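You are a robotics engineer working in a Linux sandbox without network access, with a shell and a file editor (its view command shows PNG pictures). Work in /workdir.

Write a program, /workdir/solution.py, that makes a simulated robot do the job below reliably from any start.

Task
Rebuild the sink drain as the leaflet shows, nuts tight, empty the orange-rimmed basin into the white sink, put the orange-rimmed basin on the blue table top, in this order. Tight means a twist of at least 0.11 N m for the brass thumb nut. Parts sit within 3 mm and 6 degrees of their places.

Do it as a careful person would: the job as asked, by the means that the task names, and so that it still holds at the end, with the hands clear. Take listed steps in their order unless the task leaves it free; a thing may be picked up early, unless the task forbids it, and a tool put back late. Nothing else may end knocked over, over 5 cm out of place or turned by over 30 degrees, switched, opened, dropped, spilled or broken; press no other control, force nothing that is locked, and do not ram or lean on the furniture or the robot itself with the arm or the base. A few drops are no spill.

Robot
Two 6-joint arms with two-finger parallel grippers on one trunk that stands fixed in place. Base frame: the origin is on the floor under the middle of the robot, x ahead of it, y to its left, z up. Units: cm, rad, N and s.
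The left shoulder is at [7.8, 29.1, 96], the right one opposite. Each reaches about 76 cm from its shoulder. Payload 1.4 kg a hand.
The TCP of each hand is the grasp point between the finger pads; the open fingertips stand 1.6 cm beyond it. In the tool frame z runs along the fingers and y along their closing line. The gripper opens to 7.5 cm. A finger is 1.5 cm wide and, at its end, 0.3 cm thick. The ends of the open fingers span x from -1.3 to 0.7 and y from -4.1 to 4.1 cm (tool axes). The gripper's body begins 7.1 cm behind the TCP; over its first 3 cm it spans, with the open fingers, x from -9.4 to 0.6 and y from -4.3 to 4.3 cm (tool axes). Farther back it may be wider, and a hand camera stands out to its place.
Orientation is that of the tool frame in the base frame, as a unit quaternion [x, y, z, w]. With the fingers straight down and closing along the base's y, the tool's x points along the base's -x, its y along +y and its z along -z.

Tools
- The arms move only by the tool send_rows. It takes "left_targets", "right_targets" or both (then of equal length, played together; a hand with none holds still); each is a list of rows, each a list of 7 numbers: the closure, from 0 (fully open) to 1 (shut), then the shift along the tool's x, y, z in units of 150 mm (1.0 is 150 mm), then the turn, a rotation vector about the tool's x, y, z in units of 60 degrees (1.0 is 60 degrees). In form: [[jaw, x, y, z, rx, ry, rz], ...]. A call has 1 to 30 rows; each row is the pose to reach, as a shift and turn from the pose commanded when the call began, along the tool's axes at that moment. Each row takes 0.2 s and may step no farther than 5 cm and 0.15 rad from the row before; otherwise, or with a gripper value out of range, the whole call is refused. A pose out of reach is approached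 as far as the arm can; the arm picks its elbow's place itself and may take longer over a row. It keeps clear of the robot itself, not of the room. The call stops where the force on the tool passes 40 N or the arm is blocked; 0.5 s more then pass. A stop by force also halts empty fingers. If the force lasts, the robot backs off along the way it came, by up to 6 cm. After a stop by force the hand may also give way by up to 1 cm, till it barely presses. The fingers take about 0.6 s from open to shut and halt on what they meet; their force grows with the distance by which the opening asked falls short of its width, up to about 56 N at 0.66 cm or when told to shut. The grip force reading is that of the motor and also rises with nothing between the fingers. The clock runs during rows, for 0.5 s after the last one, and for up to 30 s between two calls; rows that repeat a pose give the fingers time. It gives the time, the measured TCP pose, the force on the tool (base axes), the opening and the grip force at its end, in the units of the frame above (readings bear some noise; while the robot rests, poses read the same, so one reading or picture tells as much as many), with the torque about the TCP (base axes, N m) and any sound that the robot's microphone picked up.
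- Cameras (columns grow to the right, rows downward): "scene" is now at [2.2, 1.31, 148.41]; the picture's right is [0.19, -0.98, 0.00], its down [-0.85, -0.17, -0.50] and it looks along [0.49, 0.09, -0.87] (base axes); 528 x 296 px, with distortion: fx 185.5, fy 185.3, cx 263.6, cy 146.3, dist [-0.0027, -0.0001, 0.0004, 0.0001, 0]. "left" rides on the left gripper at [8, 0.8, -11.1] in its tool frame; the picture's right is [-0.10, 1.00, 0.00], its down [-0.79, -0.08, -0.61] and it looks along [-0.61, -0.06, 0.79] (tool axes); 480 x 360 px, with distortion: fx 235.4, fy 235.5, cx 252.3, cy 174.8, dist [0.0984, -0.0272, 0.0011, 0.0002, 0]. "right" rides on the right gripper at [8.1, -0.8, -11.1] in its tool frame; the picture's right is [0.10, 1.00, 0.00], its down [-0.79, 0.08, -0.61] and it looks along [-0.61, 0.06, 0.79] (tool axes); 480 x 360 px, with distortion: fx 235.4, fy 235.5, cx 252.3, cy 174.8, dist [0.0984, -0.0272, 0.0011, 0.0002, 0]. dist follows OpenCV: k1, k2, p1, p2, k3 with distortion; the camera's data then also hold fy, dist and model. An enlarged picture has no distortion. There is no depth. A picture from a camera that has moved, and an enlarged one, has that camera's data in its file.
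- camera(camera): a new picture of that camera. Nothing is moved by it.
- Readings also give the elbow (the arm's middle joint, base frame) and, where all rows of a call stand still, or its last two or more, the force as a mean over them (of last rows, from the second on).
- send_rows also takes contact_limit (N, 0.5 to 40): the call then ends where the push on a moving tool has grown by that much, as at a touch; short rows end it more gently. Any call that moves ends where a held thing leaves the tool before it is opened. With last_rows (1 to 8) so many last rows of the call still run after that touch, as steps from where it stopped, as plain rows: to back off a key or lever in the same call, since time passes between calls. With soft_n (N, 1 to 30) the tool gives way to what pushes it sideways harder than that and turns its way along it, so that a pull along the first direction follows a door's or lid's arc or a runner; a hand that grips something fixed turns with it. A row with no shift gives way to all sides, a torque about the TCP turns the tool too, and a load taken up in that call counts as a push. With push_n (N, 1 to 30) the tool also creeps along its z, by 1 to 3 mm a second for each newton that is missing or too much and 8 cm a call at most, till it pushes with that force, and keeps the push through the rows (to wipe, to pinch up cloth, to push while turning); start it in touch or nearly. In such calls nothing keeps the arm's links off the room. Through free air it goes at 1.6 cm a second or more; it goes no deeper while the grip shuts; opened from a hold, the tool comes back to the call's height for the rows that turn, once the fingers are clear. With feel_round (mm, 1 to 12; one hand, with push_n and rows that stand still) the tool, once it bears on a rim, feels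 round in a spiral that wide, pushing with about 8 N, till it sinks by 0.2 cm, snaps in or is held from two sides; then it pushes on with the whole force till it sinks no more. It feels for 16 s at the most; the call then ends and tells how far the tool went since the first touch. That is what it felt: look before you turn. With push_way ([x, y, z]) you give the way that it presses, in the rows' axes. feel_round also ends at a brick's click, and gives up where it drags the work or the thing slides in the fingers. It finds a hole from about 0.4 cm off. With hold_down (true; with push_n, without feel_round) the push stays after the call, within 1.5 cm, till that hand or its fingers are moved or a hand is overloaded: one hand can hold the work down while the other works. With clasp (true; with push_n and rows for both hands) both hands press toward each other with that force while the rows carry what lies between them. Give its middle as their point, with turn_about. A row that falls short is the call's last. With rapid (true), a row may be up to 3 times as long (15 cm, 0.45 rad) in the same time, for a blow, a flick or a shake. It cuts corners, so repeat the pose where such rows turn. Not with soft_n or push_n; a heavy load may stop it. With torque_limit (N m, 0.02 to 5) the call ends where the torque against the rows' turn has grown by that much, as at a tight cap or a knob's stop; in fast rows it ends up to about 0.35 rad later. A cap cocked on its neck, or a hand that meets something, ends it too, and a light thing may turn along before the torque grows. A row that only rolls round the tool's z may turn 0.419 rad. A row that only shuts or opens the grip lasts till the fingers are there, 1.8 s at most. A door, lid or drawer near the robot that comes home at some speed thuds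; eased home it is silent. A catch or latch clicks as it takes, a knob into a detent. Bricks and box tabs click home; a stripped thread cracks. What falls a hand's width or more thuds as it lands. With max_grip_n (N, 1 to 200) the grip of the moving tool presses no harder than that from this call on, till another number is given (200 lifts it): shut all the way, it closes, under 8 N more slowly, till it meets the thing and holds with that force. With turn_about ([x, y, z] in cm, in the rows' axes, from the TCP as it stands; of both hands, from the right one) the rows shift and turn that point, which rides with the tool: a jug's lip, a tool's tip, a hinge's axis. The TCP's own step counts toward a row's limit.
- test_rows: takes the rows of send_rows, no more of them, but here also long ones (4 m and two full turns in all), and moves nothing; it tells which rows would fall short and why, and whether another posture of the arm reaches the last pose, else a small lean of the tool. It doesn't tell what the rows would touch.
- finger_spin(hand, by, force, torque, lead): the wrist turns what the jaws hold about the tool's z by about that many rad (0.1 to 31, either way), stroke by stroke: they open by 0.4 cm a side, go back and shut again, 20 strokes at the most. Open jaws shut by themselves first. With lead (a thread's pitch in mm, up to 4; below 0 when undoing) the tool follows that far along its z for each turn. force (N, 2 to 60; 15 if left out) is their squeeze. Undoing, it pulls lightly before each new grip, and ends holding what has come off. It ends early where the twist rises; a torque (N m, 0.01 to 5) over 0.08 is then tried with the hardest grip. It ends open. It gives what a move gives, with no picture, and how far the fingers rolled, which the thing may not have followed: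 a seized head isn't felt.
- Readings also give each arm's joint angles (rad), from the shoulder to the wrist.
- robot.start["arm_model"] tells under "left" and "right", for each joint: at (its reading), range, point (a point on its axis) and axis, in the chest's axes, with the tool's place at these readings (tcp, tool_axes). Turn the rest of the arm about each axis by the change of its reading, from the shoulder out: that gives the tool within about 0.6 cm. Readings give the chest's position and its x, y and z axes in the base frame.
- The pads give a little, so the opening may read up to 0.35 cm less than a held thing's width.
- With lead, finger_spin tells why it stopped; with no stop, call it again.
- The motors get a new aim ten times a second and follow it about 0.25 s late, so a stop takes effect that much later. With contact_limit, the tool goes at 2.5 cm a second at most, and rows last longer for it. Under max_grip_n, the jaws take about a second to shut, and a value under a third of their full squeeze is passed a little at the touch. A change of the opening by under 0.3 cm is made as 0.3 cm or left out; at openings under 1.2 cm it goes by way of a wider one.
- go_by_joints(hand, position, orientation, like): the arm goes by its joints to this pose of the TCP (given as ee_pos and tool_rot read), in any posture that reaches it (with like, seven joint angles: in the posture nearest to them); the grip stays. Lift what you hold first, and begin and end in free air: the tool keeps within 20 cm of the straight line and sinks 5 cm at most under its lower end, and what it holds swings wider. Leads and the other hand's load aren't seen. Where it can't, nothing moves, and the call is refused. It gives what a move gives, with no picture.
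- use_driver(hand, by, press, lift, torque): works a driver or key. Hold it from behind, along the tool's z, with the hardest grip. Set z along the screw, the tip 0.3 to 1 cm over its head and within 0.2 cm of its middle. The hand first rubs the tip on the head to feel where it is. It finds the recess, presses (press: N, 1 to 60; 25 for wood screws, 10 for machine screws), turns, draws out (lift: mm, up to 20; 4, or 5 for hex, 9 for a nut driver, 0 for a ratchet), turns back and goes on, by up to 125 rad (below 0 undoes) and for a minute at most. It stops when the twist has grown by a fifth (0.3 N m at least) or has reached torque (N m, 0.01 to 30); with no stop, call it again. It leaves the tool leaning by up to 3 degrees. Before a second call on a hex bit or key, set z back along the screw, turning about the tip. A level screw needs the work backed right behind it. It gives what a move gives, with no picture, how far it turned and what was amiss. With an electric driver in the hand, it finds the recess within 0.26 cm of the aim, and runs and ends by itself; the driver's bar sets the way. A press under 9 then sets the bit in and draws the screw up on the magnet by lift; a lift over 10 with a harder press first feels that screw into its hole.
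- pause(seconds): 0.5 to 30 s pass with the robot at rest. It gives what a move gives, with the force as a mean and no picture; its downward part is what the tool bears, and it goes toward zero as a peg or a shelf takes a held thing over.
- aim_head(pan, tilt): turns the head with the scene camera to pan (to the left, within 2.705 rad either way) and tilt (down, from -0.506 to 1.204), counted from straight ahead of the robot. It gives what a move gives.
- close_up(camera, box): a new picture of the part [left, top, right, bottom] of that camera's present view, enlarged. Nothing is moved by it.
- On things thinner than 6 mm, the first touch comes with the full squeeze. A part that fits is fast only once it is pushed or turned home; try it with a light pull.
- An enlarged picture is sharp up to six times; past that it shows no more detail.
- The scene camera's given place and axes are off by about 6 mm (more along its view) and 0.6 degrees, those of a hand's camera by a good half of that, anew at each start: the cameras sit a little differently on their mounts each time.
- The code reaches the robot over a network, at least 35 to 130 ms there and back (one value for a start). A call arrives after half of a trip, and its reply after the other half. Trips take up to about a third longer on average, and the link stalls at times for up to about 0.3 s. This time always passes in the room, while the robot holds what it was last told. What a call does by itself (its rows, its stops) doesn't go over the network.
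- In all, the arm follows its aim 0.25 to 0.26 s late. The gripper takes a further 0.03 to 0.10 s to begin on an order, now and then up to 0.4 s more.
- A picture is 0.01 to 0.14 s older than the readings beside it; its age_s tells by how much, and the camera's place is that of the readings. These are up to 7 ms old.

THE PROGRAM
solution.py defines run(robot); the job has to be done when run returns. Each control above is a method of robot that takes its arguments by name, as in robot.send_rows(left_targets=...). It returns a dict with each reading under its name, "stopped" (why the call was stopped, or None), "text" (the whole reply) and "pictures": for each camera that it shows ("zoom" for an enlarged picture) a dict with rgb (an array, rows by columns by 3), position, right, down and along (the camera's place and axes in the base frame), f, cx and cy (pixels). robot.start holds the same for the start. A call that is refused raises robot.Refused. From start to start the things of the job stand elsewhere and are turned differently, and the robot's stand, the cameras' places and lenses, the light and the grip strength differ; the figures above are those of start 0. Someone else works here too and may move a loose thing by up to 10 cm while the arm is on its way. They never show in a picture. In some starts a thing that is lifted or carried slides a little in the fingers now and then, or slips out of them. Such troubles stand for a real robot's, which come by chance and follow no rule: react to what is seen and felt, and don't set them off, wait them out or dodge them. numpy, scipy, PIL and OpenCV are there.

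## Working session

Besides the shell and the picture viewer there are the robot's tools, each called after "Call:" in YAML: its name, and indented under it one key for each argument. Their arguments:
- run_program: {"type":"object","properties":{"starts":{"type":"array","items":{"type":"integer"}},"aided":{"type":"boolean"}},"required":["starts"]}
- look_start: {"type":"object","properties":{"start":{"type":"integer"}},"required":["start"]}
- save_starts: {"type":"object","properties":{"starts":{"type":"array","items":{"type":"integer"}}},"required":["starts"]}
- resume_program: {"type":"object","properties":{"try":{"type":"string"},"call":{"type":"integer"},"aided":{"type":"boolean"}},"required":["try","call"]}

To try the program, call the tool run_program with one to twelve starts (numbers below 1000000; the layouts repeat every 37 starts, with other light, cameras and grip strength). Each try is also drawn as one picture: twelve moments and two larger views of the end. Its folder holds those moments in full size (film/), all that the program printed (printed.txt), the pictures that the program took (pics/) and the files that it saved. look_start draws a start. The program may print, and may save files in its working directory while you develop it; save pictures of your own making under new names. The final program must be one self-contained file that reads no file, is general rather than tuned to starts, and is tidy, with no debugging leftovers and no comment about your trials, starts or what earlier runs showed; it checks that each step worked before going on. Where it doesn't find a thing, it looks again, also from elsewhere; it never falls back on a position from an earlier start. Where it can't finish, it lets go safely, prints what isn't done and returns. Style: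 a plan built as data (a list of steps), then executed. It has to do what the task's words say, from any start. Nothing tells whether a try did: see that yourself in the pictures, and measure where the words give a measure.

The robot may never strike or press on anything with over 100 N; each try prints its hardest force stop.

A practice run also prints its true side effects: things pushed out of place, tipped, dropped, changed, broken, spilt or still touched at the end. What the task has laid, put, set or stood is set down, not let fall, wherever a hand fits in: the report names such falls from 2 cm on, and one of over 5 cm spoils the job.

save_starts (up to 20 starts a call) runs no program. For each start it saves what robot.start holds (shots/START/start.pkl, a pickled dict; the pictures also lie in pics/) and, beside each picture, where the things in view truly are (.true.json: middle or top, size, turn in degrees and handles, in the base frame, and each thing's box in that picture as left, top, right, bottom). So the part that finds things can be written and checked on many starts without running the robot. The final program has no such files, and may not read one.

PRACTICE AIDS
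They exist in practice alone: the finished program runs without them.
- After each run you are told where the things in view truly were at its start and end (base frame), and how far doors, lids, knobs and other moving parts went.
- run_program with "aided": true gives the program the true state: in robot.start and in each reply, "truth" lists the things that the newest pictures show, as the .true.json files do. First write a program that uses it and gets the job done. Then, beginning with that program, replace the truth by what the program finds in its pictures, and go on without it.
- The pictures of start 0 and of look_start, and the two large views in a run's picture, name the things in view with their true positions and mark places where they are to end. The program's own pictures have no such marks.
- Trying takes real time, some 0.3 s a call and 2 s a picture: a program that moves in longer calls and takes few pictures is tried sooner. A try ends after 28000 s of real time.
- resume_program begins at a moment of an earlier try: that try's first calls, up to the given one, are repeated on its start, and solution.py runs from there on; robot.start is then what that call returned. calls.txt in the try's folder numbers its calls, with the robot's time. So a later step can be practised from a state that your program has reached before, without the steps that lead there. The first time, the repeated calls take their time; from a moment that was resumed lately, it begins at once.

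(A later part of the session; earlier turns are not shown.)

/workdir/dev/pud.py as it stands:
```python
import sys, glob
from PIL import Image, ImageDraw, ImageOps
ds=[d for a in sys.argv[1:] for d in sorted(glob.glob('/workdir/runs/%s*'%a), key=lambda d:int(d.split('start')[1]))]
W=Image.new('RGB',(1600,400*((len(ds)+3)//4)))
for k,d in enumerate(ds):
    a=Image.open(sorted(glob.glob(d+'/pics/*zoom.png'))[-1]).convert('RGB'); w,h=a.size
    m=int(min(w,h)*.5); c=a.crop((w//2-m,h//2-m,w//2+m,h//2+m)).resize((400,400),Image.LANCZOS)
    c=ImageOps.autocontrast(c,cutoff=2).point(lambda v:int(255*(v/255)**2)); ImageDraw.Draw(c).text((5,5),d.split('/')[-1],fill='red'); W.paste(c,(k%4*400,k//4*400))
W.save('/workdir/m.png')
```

```bash
cd /workdir/dev && python3 pud.py 048; for s in 46 41 42 53 52; do echo "=== $s"; grep -v "fit#" ../runs/048_start$s/lines.txt | awk '/step 11|STEP 11|empty/{f=1} f' | cut -c1-220 | head -40; done
```

```text
=== 46
[497 1012s p84] ===== empty the basin into the sink
[497 1012s p84] > grip_basin 
[500 1020s p85] < basin_in  p85 = [ 44.   -49.79  75.05]  basin[ 43.7 -50.5  79.8] y29.0 t0
[500 1020s p85] < find_basin  = [ 44.   -49.79  74.  ]  basin[ 43.7 -50.5  79.8] y29.0 t0
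[503 1024s p86] < basin_in  p86 = [ 43.99 -50.62  74.03]  basin[ 43.7 -50.5  79.8] y29.0 t0
[503 1024s p86] < plan_pour  R [ 43.99 -50.62  74.03] 0.50 = (2.66 (-2.62 -1.31 10.00)) (1.9s) basin[ 43.7 -50.5  79.8] y29.0 t0
[505 1033s p86] creep r tip [ 30.07 -43.06  87.24] miss [-0.26 -0.12  0.03] F [-1.  1. -1.] gap 5.04  basin[ 43.7 -50.5  79.8] y29.0 t0
[507 1035s p87] creep r tip [ 30.24 -44.02  86.19] miss [ 0.03 -0.08  0.12] F [-0.  1.  0.] gap 5.04  basin[ 43.7 -50.5  79.8] y29.0 t0
[508 1036s p87] creep r tip [ 31.44 -44.68  84.85] miss [-0.09  0.01 -0.14] F [-0. -1.  1.] gap 5.04  basin[ 43.7 -50.5  79.8] y29.0 t0
[509 1038s p87] creep r tip [ 32.36 -45.15  82.99] miss [ 0.05 -0.08  0.13] F [-1.  0. -0.] gap 5.04  basin[ 43.7 -50.5  79.8] y29.0 t0
[510 1039s p87] creep r tip [ 33.28 -45.63  81.62] miss [ 0.1  -0.1   0.07] F [-1. -0.  1.] gap 5.04  basin[ 43.7 -50.5  79.8] y29.0 t0
[511 1041s p87] creep r tip [ 34.15 -46.09  80.47] miss [ 0.04 -0.06  0.03] F [-1.  1.  0.] gap 5.04  basin[ 43.7 -50.5  79.8] y29.0 t0
[512 1042s p87] set_gap r 0.00 -> 1.86 57N basin[ 43.3 -51.4  80.6] y24.0 t5
[512 1042s p87] < grip_basin = (-2.62 -1.31 10.00) (2.3s) basin[ 43.3 -51.4  80.6] y24.0 t5
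[513 1044s p87] carry True n5 miss [-0.61  0.29 -0.38] 0.024 lag 6.2 F [-0. -0. -8.] gap 1.86 w 4.2 held [ 44.44 -51.41  74.91] ax[-1.2  0.5] basin[ 43.9 -51.6  81.4] y25.0 t7
[514 1045s p87] carry True n5 miss [-0.29  0.25 -0.13] 0.011 lag 6.7 F [ 1.  0. -9.] gap 1.86 w 4.2 held [ 44.03 -51.38  77.01] ax[-0.5  0.3] basin[ 43.6 -51.5  83.5] y25.0 t6
[515 1045s p88] sight_basin_held sup 0.57 seen 0.20 swing [-1.   5.2 -0.2] tilt 5.6 basin[ 43.5 -51.5  83.5] y25.0 t6
[516 1047s p88] carry True n3 miss [ 0.13 -0.2   0.51] 0.019 lag 6.7 F [-2.  0. -8.] gap 1.86 w 3.5 held [ 43.43 -50.81  78.56] ax[ 0.7 -0.8] basin[ 42.9 -51.1  84. ] y24.0 t1
[517 1047s p89] sight_basin_held sup 0.52 seen 0.20 swing [-0.9  5.2 -0.2] tilt 1.0 basin[ 42.9 -51.1  84. ] y24.0 t1
[518 1049s p89] carry True n8 miss [0.02 0.03 0.39] 0.019 lag 6.0 F [-1. -0. -5.] gap 1.86 w 3.5 held [ 41.56 -38.62  78.61] ax[ 0.9 -0.2] basin[ 41.1 -38.6  84. ] y21.0 t1
[519 1051s p89] carry True n8 miss [0.29 0.25 0.26] 0.027 lag 3.6 F [ 0. -2. -7.] gap 1.86 w 3.5 held [ 39.31 -26.44  78.67] ax[1.3 0.3] basin[ 39.  -26.5  84.1] y16.0 t2
[520 1053s p89] carry True n8 miss [ 0.34  0.24 -0.  ] 0.022 lag 3.0 F [-1. -1. -6.] gap 1.86 w 3.5 held [ 37.29 -14.02  78.9 ] ax[1.1 0.2] basin[ 37.1 -14.1  84.2] y11.0 t2
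[521 1055s p89] carry True n5 miss [ 0.17 -0.08  0.  ] 0.020 lag 3.2 F [ 0. -3. -6.] gap 1.86 w 3.5 held [36.2  -5.88 78.78] ax[ 1.  -0.5] basin[36.  -6.1 84. ] y8.0 t1
[522 1055s p90] sight_basin_held sup 0.60 seen 0.20 swing [-1.2  5.  -0.2] tilt 1.2 basin[36.  -6.2 84. ] y8.0 t1
[523 1057s p90] carry True n6 miss [ 0.08 -0.07  0.21] 0.008 lag 3.0 F [ 1. -1. -6.] gap 1.86 w 3.5 held [33.95  3.02 77.87] ax[  5.5 -19. ] basin[34.1  0.7 82.6] y8.0 t18
[524 1057s p91] sight_basin_held sup 0.48 seen 0.20 swing [-0.9  5.1 -0.2] tilt 20.0 basin[34.1  0.7 82.6] y8.0 t18
[525 1059s p91] carry True n6 miss [ 0.14 -0.3   0.07] 0.017 lag 3.5 F [ 0. -1. -6.] gap 1.86 w 3.5 held [31.95 10.36 82.82] ax[ 10.3 -36. ] basin[32.4  6.4 86.3] y10.0 t39
[526 1059s p92] sight_basin_held sup 0.50 seen 0.20 swing [-0.9  5.1 -0.2] tilt 40.7 basin[32.4  6.4 86.3] y10.0 t39
[528 1067s p92] carry True n32 miss [-0.19  0.01 -0.1 ] 0.006 lag 1.6 F [ 2.  2. -2.] gap 1.84 w 3.5 held [34.32  2.42 86.66] ax[ 14.9 -55.3] basin[35.4 -3.4 85.9] y15.0 t87
[530 1070s p93] sight_basin_held sup 0.50 seen 0.20 swing [-1.1  5.3 -0.2] tilt 88.9 basin[35.4 -3.4 86. ] y15.0 t87
[530 1070s p93] CHECK 12 call 530
[530 1070s p93] ===== put the basin on the table top
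[530 1070s p93] > set_basin_down 
[531 1072s p93] carry True n4 miss [-0.09  0.01 -0.36] 0.010 lag 2.0 F [-1. -2. -3.] gap 1.84 w 0.0 held [33.09  6.99 87.58] ax[ 14.2 -53.2] basin[34.1  1.2 88.3] y13.0 t72
[532 1073s p93] carry True n4 miss [-0.12  0.19 -0.2 ] 0.007 lag 1.9 F [-1. -2. -4.] gap 1.84 w 0.0 held [32.48  8.91 86.1 ] ax[ 12.7 -46.7] basin[33.4  3.8 88.4] y11.0 t56
[533 1075s p93] carry True n4 miss [-0.16  0.11 -0.13] 0.007 lag 1.4 F [-2. -3. -3.] gap 1.84 w 0.0 held [32.3   9.81 83.05] ax[  9.6 -35.9] basin[32.9  5.8 86.7] y9.0 t38
[534 1076s p93] carry True n6 miss [-0.13  0.23 -0.07] 0.007 lag 1.1 F [ 0.  2. -3.] gap 1.84 w 0.0 held [34.16  2.68 78.16] ax[  5.  -19.3] basin[34.3  0.4 83. ] y8.0 t18
[535 1078s p93] carry True n6 miss [ 0.06 -0.06 -0.32] 0.010 lag 1.2 F [-1.  2. -2.] gap 1.84 w 0.0 held [36.43 -5.92 79.26] ax[ 0.1 -0.3] basin[36.1 -6.1 84.6] y8.0 t1
[536 1081s p93] carry True n8 miss [-0.05  0.04  0.02] 0.010 lag 1.2 F [-0.  2. -4.] gap 1.84 w 0.0 held [ 38.55 -18.59  79.16] ax[-0.3  0.5] basin[ 38.2 -18.6  84.7] y13.0 t2
[537 1083s p93] carry True n8 miss [-0.16  0.08 -0.01] 0.002 lag 1.6 F [ 1.  3. -2.] gap 1.84 w 0.0 held [ 40.6  -31.02  79.17] ax[-0.   0.1] basin[ 40.3 -30.9  84.8] y17.0 t1
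=== 41
[490 1058s p80] ===== empty the basin into the sink
[490 1058s p80] > grip_basin 
[492 1065s p81] < basin_in  p81 = [ 54.14 -51.6   75.44]  basin[ 55.4 -51.2  79.8] y28.0 t0
[492 1065s p81] < find_basin  = [ 54.14 -51.6   74.  ]  basin[ 55.4 -51.2  79.8] y28.0 t0
[495 1070s p82] < basin_in  p82 = [ 54.73 -52.79  74.35]  basin[ 55.4 -51.2  79.8] y28.0 t0
[495 1070s p82] < plan_pour  R [ 54.73 -52.79  74.35] 0.47 = (2.66 (-2.62 -0.92 4.00)) (5.3s) basin[ 55.4 -51.2  79.8] y28.0 t0
[497 1081s p82] creep r tip [ 40.65 -45.38  87.61] miss [-0.1   0.04 -0.02] F [-0.  1.  1.] gap 5.02  basin[ 55.4 -51.2  79.8] y28.0 t0
[499 1083s p83] creep r tip [ 41.   -46.01  86.52] miss [-0.07 -0.03 -0.04] F [-2.  1.  0.] gap 5.02  basin[ 55.4 -51.2  79.8] y28.0 t0
[500 1084s p83] creep r tip [ 42.02 -46.64  84.85] miss [-0.01  0.03  0.04] F [-0.  2. -0.] gap 5.02  basin[ 55.4 -51.2  79.8] y28.0 t0
[501 1086s p83] creep r tip [ 42.99 -47.14  83.3 ] miss [ 0.09 -0.03 -0.01] F [-1.  1.  2.] gap 5.02  basin[ 55.4 -51.2  79.8] y28.0 t0
[502 1087s p83] creep r tip [ 44.02 -47.65  81.79] miss [ 0.02 -0.02  0.08] F [-2. -0.  0.] gap 5.02  basin[ 55.4 -51.2  79.8] y28.0 t0
[503 1088s p83] creep r tip [ 44.89 -48.09  80.7 ] miss [-0.04 -0.   -0.03] F [ 0. -0.  1.] gap 5.02  basin[ 55.4 -51.2  79.8] y28.0 t0
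[504 1090s p83] set_gap r 0.00 -> 1.90 58N basin[ 54.9 -51.8  80.5] y25.0 t5
[504 1090s p83] < grip_basin = (-2.62 -0.92 4.00) (5.7s) basin[ 54.9 -51.8  80.5] y25.0 t5
[505 1092s p83]   >> send_rows stopped in row 5 (right hand): the arm was blocked; the commanded pose is now the measured one
[505 1092s p83] carry False n5 miss [ 0.31 -0.11  0.21] 0.019 lag 7.8 F [ 1. -1. -0.] gap 1.90 w 4.2 held [ 53.89 -52.86  74.01] ax[ 1.  -0.5] basin[ 54.9 -51.8  80.6] y25.0 t5
[506 1093s p83] carry True n5 miss [ 1.54 -0.7   2.26] 0.099 lag 10.8 F [ 0. -0. -5.] gap 1.87 w 4.2 held [ 52.05 -52.06  73.57] ax[ 5.  -2.5] basin[ 53.4 -51.3  79.8] y25.0 t0
[507 1093s p84] sight_basin_held sup 0.55 seen 0.20 swing [ 0.1  5.2 -0.5] tilt 0.7 basin[ 53.4 -51.3  79.8] y25.0 t0
[508 1095s p84] carry True n3 miss [ 1.01 -0.4   2.58] 0.108 lag 13.4 F [-2.  2. -6.] gap 1.87 w 6.8 held [ 52.5  -52.32  75.65] ax[ 5.3 -3.1] basin[ 53.6 -51.4  80.7] y25.0 t6
[509 1095s p85] sight_basin_held sup 0.68 seen 0.20 swing [ 1.5  7.1 -0.5] tilt 4.4 basin[ 53.6 -51.4  80.7] y25.0 t6
[510 1097s p85] carry True n8 miss [-1.87  0.   -1.03] 0.063 lag 11.5 F [ 2. -1. -7.] gap 1.87 w 9.9 held [ 54.01 -40.89  80.56] ax[-1.6 -1. ] basin[ 54.3 -39.7  85.3] y24.0 t3
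[511 1100s p85] carry True n8 miss [-1.78 -0.84 -2.57] 0.142 lag 8.3 F [ 2.  0. -7.] gap 1.87 w 9.9 held [ 51.29 -27.49  81.35] ax[-0.2 -5.3] basin[ 51.7 -26.7  86.2] y23.0 t7
[512 1102s p85] carry True n8 miss [-1.58 -1.65 -4.17] 0.179 lag 4.9 F [-2. -1. -6.] gap 1.87 w 9.9 held [ 48.54 -13.93  82.25] ax[ 2.1 -7.7] basin[ 49.2 -13.6  87.1] y24.0 t9
[513 1104s p85] carry True n8 miss [-1.29 -1.61 -5.96] 0.181 lag 3.2 F [-2. -4. -6.] gap 1.87 w 9.9 held [45.86 -1.41 83.66] ax[ 3.8 -7.9] basin[46.8 -1.2 88.4] y25.0 t10
[514 1104s p86] sight_basin_held sup 0.59 seen 0.20 swing [ 1.5  7.1 -0.5] tilt 8.8 basin[46.8 -1.3 88.4] y25.0 t10
[515 1106s p86] carry True n5 miss [-2.72 -1.6  -5.99] 0.175 lag 2.6 F [-1. -1. -7.] gap 1.87 w 9.9 held [43.69  4.2  84.06] ax[ 13.3 -24. ] basin[45.3  2.9 88. ] y27.0 t29
[516 1106s p87] sight_basin_held sup 0.56 seen 0.20 swing [ 1.5  7.1 -0.5] tilt 28.6 basin[45.3  2.9 88. ] y26.0 t29
[517 1108s p87] carry True n5 miss [-4.13 -1.43 -6.22] 0.212 lag 2.8 F [-0. -0. -8.] gap 1.87 w 9.9 held [42.84  8.27 89.2 ] ax[ 21.5 -38.7] basin[45.3  5.4 91.7] y27.0 t51
[518 1108s p88] sight_basin_held sup 0.66 seen 0.20 swing [ 1.6  7.2 -0.5] tilt 50.3 basin[45.3  5.4 91.7] y27.0 t51
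[520 1115s p88] carry True n32 miss [-0.7  -0.92 -1.2 ] 0.280 lag 0.6 F [-2. -1. -2.] gap 1.87 w 9.9 held [43.63  1.7  89.29] ax[ 29.9 -46.9] basin[47.1 -1.5 87.3] y34.0 t105
[522 1119s p89] sight_basin_held sup 0.64 seen 0.20 swing [ 1.7  6.2 -0.6] tilt 104.9 basin[47.  -1.5 87.3] y35.0 t106
[522 1119s p89] CHECK 12 call 522
[522 1119s p89] ===== put the basin on the table top
[522 1119s p89] > set_basin_down 
[523 1120s p89] carry True n4 miss [-0.95 -0.44 -1.56] 0.240 lag 0.5 F [-2. -1. -3.] gap 1.85 w 0.0 held [40.26  4.67 89.1 ] ax[ 32.9 -46.7] basin[44.1  1.  88.6] y33.0 t86
[524 1122s p89] carry True n4 miss [-0.96 -0.54 -2.65] 0.235 lag 1.1 F [-2. -1. -3.] gap 1.85 w 0.0 held [38.61  6.47 87.58] ax[ 31.8 -43.3] basin[42.5  2.9 88.6] y31.0 t70
[525 1124s p89] carry True n4 miss [-0.66 -0.85 -4.15] 0.232 lag 2.6 F [-0. -0. -2.] gap 1.85 w 0.0 held [37.63  7.44 86.32] ax[ 28.  -35.8] basin[41.1  4.6 89. ] y30.0 t52
[526 1125s p89] carry True n5 miss [ 0.51 -1.36 -4.19] 0.232 lag 3.3 F [-0. -1. -3.] gap 1.85 w 0.0 held [39.01  4.21 81.3 ] ax[ 20.6 -22.8] basin[41.8  2.6 85.5] y28.0 t32
[527 1127s p89] carry True n5 miss [ 1.24 -1.67 -3.56] 0.235 lag 3.5 F [-2. -2. -2.] gap 1.85 w 0.0 held [42.45 -0.85 80.17] ax[10.6 -7.5] basin[44.2 -0.8 85.2] y28.0 t13
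[528 1129s p89] carry True n8 miss [ 1.94 -1.77 -1.35] 0.230 lag 3.5 F [ 1.  1. -2.] gap 1.85 w 0.0 held [ 43.91 -13.34  78.08] ax[10.8 -6.8] basin[ 45.6 -13.   83.2] y27.0 t13
=== 42
[418 920s p76] ===== empty the basin into the sink
[418 920s p76] > grip_basin 
[420 927s p77] < basin_in  p77 = [ 44.48 -51.73  75.86]  basin[ 45.  -53.5  79.8] y-60.0 t0
[420 927s p77] < find_basin  = [ 44.48 -51.73  74.  ]  basin[ 45.  -53.5  79.8] y-60.0 t0
[423 931s p78] < basin_in  p78 = [ 44.63 -52.92  74.15]  basin[ 45.  -53.5  79.8] y-60.0 t0
[423 931s p78] < plan_pour  R [ 44.63 -52.92  74.15] -1.03 = (1.26 (-2.62 -1.05 4.00)) (1.8s) basin[ 45.  -53.5  79.8] y-60.0 t0
[425 937s p78] creep r tip [ 49.68 -37.55  87.55] miss [-0.12 -0.13 -0.17] F [ 1. -0. -0.] gap 5.03  basin[ 45.  -53.5  79.8] y-60.0 t0
[427 938s p79] creep r tip [ 49.49 -37.81  86.73] miss [-0.16 -0.08 -0.12] F [1. 0. 1.] gap 5.03  basin[ 45.  -53.5  79.8] y-60.0 t0
[428 940s p79] creep r tip [ 48.96 -39.07  85.02] miss [ 0.    0.02 -0.  ] F [ 1.  1. -0.] gap 5.03  basin[ 45.  -53.5  79.8] y-60.0 t0
[429 941s p79] creep r tip [ 48.53 -40.27  83.56] miss [ 0.06  0.08 -0.14] F [ 1.  0. -0.] gap 5.03  basin[ 45.  -53.5  79.8] y-60.0 t0
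[430 943s p79] creep r tip [ 48.28 -41.3   82.33] miss [-0.02  0.07 -0.34] F [ 1.  1. -0.] gap 5.03  basin[ 45.  -53.5  79.8] y-60.0 t0
[431 944s p79] creep r tip [ 48.01 -42.12  80.91] miss [-0.03  0.02 -0.11] F [-0.  0.  1.] gap 5.03  basin[ 45.  -53.5  79.8] y-60.0 t0
[432 946s p79] set_gap r 0.00 -> 1.93 57N basin[ 44.7 -53.3  80.3] y-62.0 t3
[432 946s p79] < grip_basin = (-2.62 -1.05 4.00) (2.2s) basin[ 44.7 -53.3  80.3] y-62.0 t3
[433 947s p79] carry True n5 miss [0.08 0.   0.13] 0.015 lag 3.5 F [-4. -0. -7.] gap 1.93 w 4.2 held [ 44.63 -52.38  74.59] ax[0.3 0.7] basin[ 44.5 -53.8  80.9] y-62.0 t6
[434 949s p79] carry True n5 miss [ 0.1   0.87 -1.47] 0.076 lag 1.7 F [-2.  0. -2.] gap 1.96 w 4.2 held [ 44.6  -53.69  79.42] ax[0.1 4.4] basin[ 43.9 -55.2  80.5] y-64.0 t4
[435 949s p80] sight_basin_held sup 0.00 seen 0.00 swing [ 0.4 -0.6  0. ] tilt 4.4 basin[ 43.9 -55.2  80.5] y-64.0 t4
[436 951s p80] carry True n5 miss [0.14 0.44 0.31] 0.042 lag 1.4 F [ 1. -0. -4.] gap 1.96 w 0.5 held [ 44.45 -53.    79.75] ax[0.8 2.3] basin[ 43.7 -54.6  80.8] y-64.0 t6
[437 951s p81] sight_basin_held sup 0.00 seen 0.00 swing [ 0.4 -0.6  0. ] tilt 2.4 basin[ 43.7 -54.6  80.8] y-64.0 t6
[438 953s p81] carry True n8 miss [0.44 0.86 0.29] 0.047 lag 1.1 F [3. 2. 0.] gap 2.08 w 0.0 held [ 43.42 -40.84  79.62] ax[1.2 2.4] basin[ 42.9 -44.2  80.2] y-46.0 t3
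[439 955s p81] carry True n8 miss [0.29 0.92 0.16] 0.048 lag 1.0 F [-0. -0.  0.] gap 2.08 w 0.0 held [ 42.99 -28.35  79.6 ] ax[0.5 2.7] basin[ 43.3 -31.7  80.2] y-28.0 t3
[440 957s p81] carry True n8 miss [-0.11  1.21 -0.08] 0.061 lag 1.0 F [-1. -2.  1.] gap 2.08 w 0.0 held [ 42.89 -16.17  79.89] ax[-1.   3.3] basin[ 44.  -19.3  80.5] y-9.0 t2
[441 960s p81] carry True n8 miss [-1.39  2.08 -1.18] 0.138 lag 2.2 F [ 0. -5. -0.] gap 1.63 w 0.0 held [43.92 -4.91 81.75] ax[-4.9  6. ] basin[41.9 -7.8 77.2] y3.0 t22
[442 960s p81] carry True n1 miss [-1.54  2.2  -1.24] 0.148 lag 2.4 F [ 2. -0. -2.] gap 1.63 w 0.0 held [43.98 -3.58 81.86] ax[-5.1  6.5] basin[42.  -6.7 77.3] y5.0 t22
[443 960s p82] sight_basin_held sup 0.00 seen 0.00 swing [ 0.4 -0.6  0. ] tilt 8.3 basin[42.  -6.7 77.3] y5.0 t22
[444 962s p82] carry True n5 miss [-2.82  4.77 -1.07] 0.254 lag 5.5 F [ 0. -5.  3.] gap 1.69 w 0.0 held [42.65 -2.27 81.86] ax[ 0.7 -7.2] basin[39.1 -6.1 77.7] y1.0 t32
[445 962s p83] sight_basin_held sup 0.00 seen 0.00 swing [ 0.4 -0.6  0. ] tilt 7.3 basin[39.1 -6.1 77.7] y1.0 t32
[446 964s p83] carry True n5 miss [-2.98  6.14  1.86] 0.310 lag 7.8 F [ 3. -8. -5.] gap 1.74 w 0.0 held [41.04 -1.11 82.19] ax[ 10.5 -19.9] basin[36.3 -5.6 78.6] y6.0 t46
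[447 964s p84] sight_basin_held sup 0.00 seen 0.00 swing [ 0.4 -0.6  0. ] tilt 23.1 basin[36.3 -5.6 78.6] y6.0 t46
[449 972s p84] carry True n32 miss [-1.18  0.29 -0.62] 0.101 lag 1.2 F [ 1. -0. -1.] gap 1.93 w 0.0 held [42.9   1.65 86.87] ax[ 27.7 -49.9] basin[36.  -5.  82.2] y60.0 t90
[451 975s p85] sight_basin_held sup 0.00 seen 0.00 swing [ 0.4 -0.6  0. ] tilt 85.2 basin[36.  -5.  82.2] y60.0 t90
[451 975s p85] CHECK 12 call 451
[451 975s p85] ===== put the basin on the table top
[451 975s p85] > set_basin_down 
[452 977s p85] carry True n4 miss [-2.02  0.55 -0.76] 0.121 lag 1.9 F [ 3. -5.  2.] gap 1.92 w 0.0 held [41.87  5.4  88.  ] ax[ 23.7 -48.4] basin[34.9 -2.5 83.5] y44.0 t77
[453 978s p85] carry True n4 miss [-2.22 -0.18 -2.29] 0.133 lag 1.9 F [-1. -4.  2.] gap 1.91 w 0.0 held [40.98  8.58 88.77] ax[ 19.1 -43.6] basin[33.9 -0.3 84.8] y27.0 t66
[454 979s p85] carry True n4 miss [-2.86 -1.58 -4.93] 0.205 lag 4.5 F [ 1. -4.  6.] gap 1.78 w 0.0 held [41.59 11.5  89.29] ax[ 10.4 -37. ] basin[32.9  2.1 85.5] y6.0 t57
[455 981s p85] carry True n5 miss [-2.91 -1.42 -5.81] 0.215 lag 5.6 F [ 1. -2.  7.] gap 1.63 w 0.0 held [43.66  6.98 86.35] ax[ -1.6 -20.7] basin[33.1 -1.7 83. ] y-19.0 t45
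[456 982s p85] carry True n5 miss [-1.55 -0.37 -2.02] 0.099 lag 1.6 F [2. 3. 2.] gap 1.41 w 0.0 held [44.34  0.18 82.14] ax[-5.5  0.9] basin[33.  -8.  79.3] y-33.0 t38
[457 985s p85] carry True n8 miss [-2.   -1.74 -3.82] 0.167 lag 4.1 F [2. 7. 7.] gap 1.41 w 0.0 held [ 46.22 -10.74  84.48] ax[-8.7  1. ] basin[ 33.5 -15.2  80.9] y-46.0 t36
=== 53
[501 1086s p82] ===== empty the basin into the sink
[501 1086s p82] > grip_basin 
[503 1093s p83] < basin_in  p83 = [ 51.39 -46.05  72.88]  basin[ 52.6 -47.2  79.8] y-164.0 t0
[503 1093s p83] < find_basin  = [ 51.39 -46.05  74.  ]  basin[ 52.6 -47.2  79.8] y-164.0 t0
[506 1098s p84] < basin_in  p84 = [ 51.08 -46.68  73.96]  basin[ 52.6 -47.2  79.8] y-164.0 t0
[506 1098s p84] < plan_pour  R [ 51.08 -46.68  73.96] 0.27 = (2.76 (-2.62 -0.79 4.00)) (3.7s) basin[ 52.6 -47.2  79.8] y-164.0 t0
[508 1109s p84] creep r tip [ 36.1  -40.53  87.37] miss [ 0.13 -0.17 -0.17] F [-1.  0.  0.] gap 5.00  basin[ 52.6 -47.2  79.8] y-164.0 t0
[510 1110s p85] creep r tip [ 36.59 -41.5   86.03] miss [ 0.12 -0.11  0.09] F [0. 1. 1.] gap 5.00  basin[ 52.6 -47.2  79.8] y-164.0 t0
[511 1112s p85] creep r tip [ 37.75 -42.08  84.48] miss [0.08 0.01 0.05] F [-0. -0. -0.] gap 5.00  basin[ 52.6 -47.2  79.8] y-164.0 t0
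[512 1113s p85] creep r tip [ 38.83 -42.49  82.87] miss [ 0.13 -0.03  0.07] F [-1.  0.  0.] gap 5.00  basin[ 52.6 -47.2  79.8] y-164.0 t0
[513 1115s p85] creep r tip [ 39.93 -43.02  81.43] miss [0.03 0.09 0.08] F [-1. -1.  0.] gap 5.00  basin[ 52.6 -47.2  79.8] y-164.0 t0
[514 1116s p85] creep r tip [ 40.71 -43.15  80.36] miss [ 0.1  -0.12 -0.05] F [-1. -0. -0.] gap 5.00  basin[ 52.6 -47.2  79.8] y-164.0 t0
[515 1118s p85] set_gap r 0.00 -> 1.85 50N basin[ 52.2 -48.3  80.7] y-169.0 t6
[515 1118s p85] < grip_basin = (-2.62 -0.79 4.00) (4.1s) basin[ 52.2 -48.3  80.7] y-169.0 t6
[516 1119s p85] carry True n5 miss [-0.35  0.38 -0.27] 0.015 lag 7.3 F [-1. -1. -4.] gap 1.85 w 4.2 held [ 51.14 -47.76  74.51] ax[-0.7  0.4] basin[ 52.6 -48.3  81.2] y-169.0 t7
[517 1121s p85] carry True n5 miss [-0.45  0.25 -0.24] 0.018 lag 7.4 F [-1.  0. -7.] gap 1.85 w 4.2 held [ 51.27 -47.61  77.02] ax[-0.9  0.5] basin[ 52.6 -48.3  83.7] y-169.0 t7
[518 1121s p86] sight_basin_held sup 0.59 seen 0.20 swing [-0.9  5.  -0. ] tilt 6.1 basin[ 52.6 -48.3  83.7] y-169.0 t7
[519 1122s p86] carry True n3 miss [0.19 0.21 0.35] 0.022 lag 7.1 F [ 2. -1. -8.] gap 1.85 w 3.5 held [ 50.37 -47.54  78.52] ax[ 0.9 -0.5] basin[ 51.8 -48.2  84. ] y-169.0 t0
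[520 1122s p87] sight_basin_held sup 0.69 seen 0.19 swing [ 1.   7.  -0.1] tilt 1.9 basin[ 51.8 -48.2  84. ] y-169.0 t0
[521 1124s p87] carry True n8 miss [-0.19  0.12 -0.07] 0.008 lag 6.8 F [ 1. -0. -6.] gap 1.85 w 4.0 held [ 48.98 -35.24  79.4 ] ax[-0.6  2.1] basin[ 50.2 -35.6  84.4] y-167.0 t0
[522 1127s p87] carry True n8 miss [-0.29  0.11  0.04] 0.004 lag 5.7 F [ 2.  1. -7.] gap 1.85 w 4.0 held [ 47.08 -22.63  79.2 ] ax[-0.6  1.2] basin[ 48.4 -23.   84.1] y-164.0 t0
[523 1129s p87] carry True n8 miss [-0.22 -0.   -0.15] 0.002 lag 4.7 F [-0.  0. -7.] gap 1.85 w 4.0 held [44.96 -9.91 79.25] ax[-0.3  0.4] basin[ 46.5 -10.6  84.1] y-162.0 t1
[524 1131s p87] carry True n5 miss [-0.25 -0.18 -0.15] 0.017 lag 4.4 F [ 0. -1. -5.] gap 1.85 w 4.0 held [43.75 -1.74 79.19] ax[-0.4 -0.9] basin[45.4 -2.6 84. ] y-161.0 t2
[525 1131s p88] sight_basin_held sup 0.69 seen 0.19 swing [ 1.1  7.  -0.1] tilt 0.8 basin[45.4 -2.6 84. ] y-161.0 t2
[526 1132s p88] carry True n5 miss [-0.15 -0.19  0.2 ] 0.004 lag 5.1 F [ 1.  3. -8.] gap 1.85 w 4.0 held [39.18  2.64 78.56] ax[ 13.8 -14. ] basin[42.   0.6 82.9] y-160.0 t21
[527 1132s p89] sight_basin_held sup 0.56 seen 0.19 swing [ 1.1  6.9 -0.1] tilt 20.2 basin[42.   0.6 82.9] y-160.0 t21
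[528 1134s p89] carry True n5 miss [-0.26 -0.11  0.07] 0.006 lag 5.1 F [-2. -0. -8.] gap 1.85 w 4.0 held [36.23  5.57 82.79] ax[ 26.3 -26.1] basin[40.2  2.3 86.1] y-156.0 t41
[529 1134s p90] sight_basin_held sup 0.59 seen 0.19 swing [ 1.   6.8 -0.1] tilt 40.5 basin[40.2  2.3 86.1] y-156.0 t41
[531 1142s p90] carry True n32 miss [-0.39  0.23  0.04] 0.013 lag 1.5 F [-4.  2. -2.] gap 1.84 w 4.0 held [41.9  -0.34 85.7 ] ax[ 40.1 -40.9] basin[47.6 -5.  85.3] y-138.0 t89
[533 1146s p91] sight_basin_held sup 0.56 seen 0.20 swing [ 1.5  6.  -0.1] tilt 89.3 basin[47.7 -5.  85.3] y-138.0 t89
[533 1146s p91] CHECK 12 call 533
[533 1146s p91] ===== put the basin on the table top
[533 1146s p91] > set_basin_down 
[534 1147s p91] carry True n4 miss [-0.49  0.17 -0.09] 0.010 lag 1.3 F [ 4. -1. -1.] gap 1.84 w 0.0 held [38.64  3.13 85.92] ax[ 38.8 -39. ] basin[44.3 -1.6 86.8] y-145.0 t74
[535 1149s p91] carry True n4 miss [-0.47  0.11 -0.12] 0.005 lag 1.6 F [-3. -1. -3.] gap 1.84 w 0.0 held [37.07  4.69 84.82] ax[ 34.1 -34.3] basin[42.2  0.4 87.2] y-152.0 t57
[536 1150s p91] carry True n4 miss [-0.53  0.12  0.01] 0.005 lag 1.9 F [ 1.  2. -1.] gap 1.84 w 0.0 held [36.58  5.24 82.87] ax[ 25.9 -26.2] basin[40.9  1.7 86.5] y-157.0 t40
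[537 1152s p91] carry True n5 miss [-0.31  0.4  -0.32] 0.013 lag 1.8 F [-0. -1. -2.] gap 1.84 w 0.0 held [39.3   2.02 79.04] ax[ 13.8 -14.5] basin[42.5 -0.3 83.7] y-161.0 t20
[538 1154s p91] carry True n5 miss [-0.41  0.06 -0.23] 0.007 lag 1.5 F [-1. -1. -1.] gap 1.84 w 0.0 held [43.84 -2.18 79.23] ax[ 0.  -0.1] basin[45.6 -3.1 84.4] y-162.0 t1
[539 1156s p91] carry True n8 miss [-0.26  0.07  0.04] 0.003 lag 2.0 F [ 2.  2. -3.] gap 1.84 w 0.0 held [ 45.7  -14.62  78.97] ax[0.1 0. ] basin[ 47.2 -15.2  84.2] y-163.0 t1
[540 1158s p91] carry True n8 miss [-0.35  0.14  0.1 ] 0.006 lag 2.5 F [-2. -1. -3.] gap 1.84 w 0.0 held [ 47.81 -27.21  78.97] ax[-0.1  0.1] basin[ 49.3 -27.7  84.4] y-165.0 t2
=== 52
[532 1109s p90] ===== empty the basin into the sink
[532 1109s p90] > grip_basin 
[535 1117s p91] < basin_in  p91 = [ 40.24 -45.63  74.5 ]  basin[ 41.6 -46.2  79.8] y-156.0 t0
[535 1117s p91] < find_basin  = [ 40.24 -45.63  74.  ]  basin[ 41.6 -46.2  79.8] y-156.0 t0
[538 1121s p92] < basin_in  p92 = [ 40.5  -46.61  74.08]  basin[ 41.6 -46.2  79.8] y-156.0 t0
[538 1121s p92] < plan_pour  R [ 40.5  -46.61  74.08] 0.40 = (2.16 (-2.48 -1.31 4.00)) (2.7s) basin[ 41.6 -46.2  79.8] y-156.0 t0
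[540 1129s p92] creep r tip [ 31.78 -33.05  87.62] miss [-0.16 -0.23 -0.31] F [0. 1. 1.] gap 4.99  basin[ 41.6 -46.2  79.8] y-156.0 t0
[542 1131s p93] creep r tip [ 31.49 -34.01  86.63] miss [ 0.09  0.01 -0.12] F [-1.  1.  0.] gap 4.99  basin[ 41.6 -46.2  79.8] y-156.0 t0
[543 1132s p93] creep r tip [ 32.22 -35.06  84.98] miss [ 0.03  0.05 -0.06] F [ 0. -0.  1.] gap 4.99  basin[ 41.6 -46.2  79.8] y-156.0 t0
[544 1134s p93] creep r tip [ 32.92 -35.93  83.38] miss [ 0.   -0.08 -0.05] F [0. 1. 0.] gap 4.99  basin[ 41.6 -46.2  79.8] y-156.0 t0
[545 1136s p93] creep r tip [ 33.63 -36.97  81.85] miss [-0.11  0.05  0.04] F [-1.  0.  1.] gap 4.99  basin[ 41.6 -46.2  79.8] y-156.0 t0
[546 1137s p93] creep r tip [ 33.92 -37.59  80.53] miss [ 0.11 -0.08  0.16] F [-2.  1.  2.] gap 4.99  basin[ 41.6 -46.2  79.8] y-156.0 t0
[547 1139s p93] set_gap r 0.00 -> 1.91 51N basin[ 40.6 -46.8  80.6] y-160.0 t5
[547 1139s p93] < grip_basin = (-2.48 -1.31 4.00) (3.1s) basin[ 40.6 -46.8  80.6] y-160.0 t5
[548 1140s p93] carry True n5 miss [-0.16  0.03 -0.21] 0.010 lag 4.6 F [ 2.  0. -6.] gap 1.91 w 4.2 held [ 40.17 -46.65  74.79] ax[-0.4  0.4] basin[ 41.1 -46.7  81.1] y-160.0 t6
[549 1142s p93] carry True n5 miss [-0.05  0.17 -0.04] 0.011 lag 4.9 F [-0. -1. -9.] gap 1.91 w 4.2 held [ 40.03 -46.82  77.14] ax[-0.4  0.5] basin[ 41.  -46.8  83.4] y-160.0 t6
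[550 1142s p94] sight_basin_held sup 0.50 seen 0.21 swing [-1.2  4.2  0.2] tilt 5.1 basin[ 40.9 -46.8  83.4] y-160.0 t6
[551 1144s p94] carry True n3 miss [0.16 0.13 0.39] 0.010 lag 5.1 F [-0. -0. -7.] gap 1.91 w 3.8 held [ 39.71 -46.74  79.03] ax[0.5 0.1] basin[ 40.6 -46.6  84.4] y-160.0 t2
[552 1144s p95] sight_basin_held sup 0.42 seen 0.21 swing [-1.4  4.3  0.2] tilt 0.3 basin[ 40.6 -46.6  84.4] y-160.0 t2
[553 1146s p95] carry True n8 miss [ 0.07  0.17 -0.04] 0.012 lag 3.3 F [-0. -1. -6.] gap 1.91 w 3.8 held [ 39.48 -34.26  79.3 ] ax[ 0.5 -0.1] basin[ 40.4 -34.4  84.7] y-155.0 t2
[554 1148s p95] carry True n8 miss [0.24 0.07 0.05] 0.013 lag 3.0 F [-1. -2. -6.] gap 1.91 w 3.8 held [ 38.9  -21.72  79.06] ax[ 0.6 -0.2] basin[ 39.9 -22.   84.4] y-150.0 t2
[555 1150s p95] carry True n8 miss [0.08 0.35 0.  ] 0.014 lag 3.0 F [-2. -4. -4.] gap 1.91 w 3.8 held [38.68 -9.58 79.02] ax[0.6 0.1] basin[39.8 -9.9 84.3] y-146.0 t3
[556 1153s p95] carry True n8 miss [ 0.18  0.04 -0.36] 0.009 lag 3.3 F [-1. -5. -6.] gap 1.91 w 3.8 held [38.19  3.17 79.28] ax[ 0.3 -0.5] basin[39.4  2.8 84.4] y-142.0 t2
[557 1154s p95] carry True n1 miss [ 0.01 -0.01 -0.35] 0.010 lag 3.3 F [ 0.  1. -6.] gap 1.91 w 3.8 held [38.28  4.75 79.25] ax[ 0.3 -0.4] basin[39.6  4.4 84.3] y-141.0 t2
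[558 1154s p96] sight_basin_held sup 0.41 seen 0.21 swing [-1.5  4.3  0.2] tilt 0.5 basin[39.6  4.4 84.3] y-141.0 t2
[559 1156s p96] carry True n5 miss [ 0.15 -0.26  0.32] 0.010 lag 3.9 F [ 1.  3. -7.] gap 1.91 w 3.8 held [36.53 11.15 77.87] ax[  5.5 -19.3] basin[38.2  8.9 82.5] y-141.0 t18
[560 1156s p97] sight_basin_held sup 0.52 seen 0.21 swing [-1.5  4.3  0.2] tilt 20.4 basin[38.2  8.9 82.5] y-141.0 t18
[561 1157s p97] carry True n5 miss [ 0.11 -0.39 -0.04] 0.013 lag 4.3 F [ 1.  4. -6.] gap 1.91 w 3.8 held [35.5  15.45 83.26] ax[  9.9 -36.1] basin[37.6 11.4 86.7] y-145.0 t38
[562 1157s p98] sight_basin_held sup 0.61 seen 0.21 swing [1.3 5.3 0. ] tilt 38.3 basin[37.6 11.4 86.7] y-145.0 t38
[564 1166s p98] carry True n32 miss [-0.14  0.19 -0.17] 0.004 lag 1.9 F [ 1.  1. -0.] gap 1.87 w 3.8 held [37.8   7.25 86.95] ax[ 14.7 -55.4] basin[40.5  1.4 86.3] y-167.0 t89
[566 1169s p99] sight_basin_held sup 0.73 seen 0.21 swing [1.4 5.6 0. ] tilt 88.7 basin[40.5  1.4 86.2] y-167.0 t89
[566 1169s p99] CHECK 12 call 566
[566 1169s p99] ===== put the basin on the table top
[566 1169s p99] > set_basin_down 
[567 1171s p99] carry True n4 miss [ 0.04  0.18 -0.13] 0.014 lag 2.5 F [-2. -2. -4.] gap 1.87 w 0.0 held [36.4  11.89 87.3 ] ax[ 14.4 -53.2] basin[39.1  6.2 88.1] y-159.0 t74
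[568 1172s p99] carry True n4 miss [-0.15 -0.07 -0.21] 0.017 lag 2.1 F [-1. -2. -2.] gap 1.87 w 0.0 held [35.99 14.27 86.06] ax[ 12.5 -47.1] basin[38.5  9.2 88.3] y-153.0 t58
[569 1174s p99] carry True n4 miss [ 0.04 -0.01 -0.29] 0.014 lag 1.6 F [-0. -2. -1.] gap 1.87 w 0.0 held [35.52 15.03 83.47] ax[  9.9 -36.2] basin[37.9 11.1 87.1] y-147.0 t41
[570 1176s p99] carry True n5 miss [-0.16 -0.   -0.14] 0.008 lag 1.2 F [-2. -5. -2.] gap 1.87 w 0.0 held [36.83 10.82 78.35] ax[  5.3 -19.3] basin[38.7  8.7 83.1] y-143.0 t20
[571 1177s p99] carry True n5 miss [-0.    0.19 -0.08] 0.010 lag 1.2 F [-1. -6. -2.] gap 1.87 w 0.0 held [38.32  4.57 78.99] ax[ 0.2 -0.5] basin[39.7  4.2 84.1] y-141.0 t1
[572 1180s p99] carry True n8 miss [0.1  0.12 0.27] 0.007 lag 1.4 F [-0.  2. -2.] gap 1.87 w 0.0 held [38.61 -7.88 78.86] ax[0.2 0.3] basin[39.8 -8.  84.1] y-146.0 t1
```

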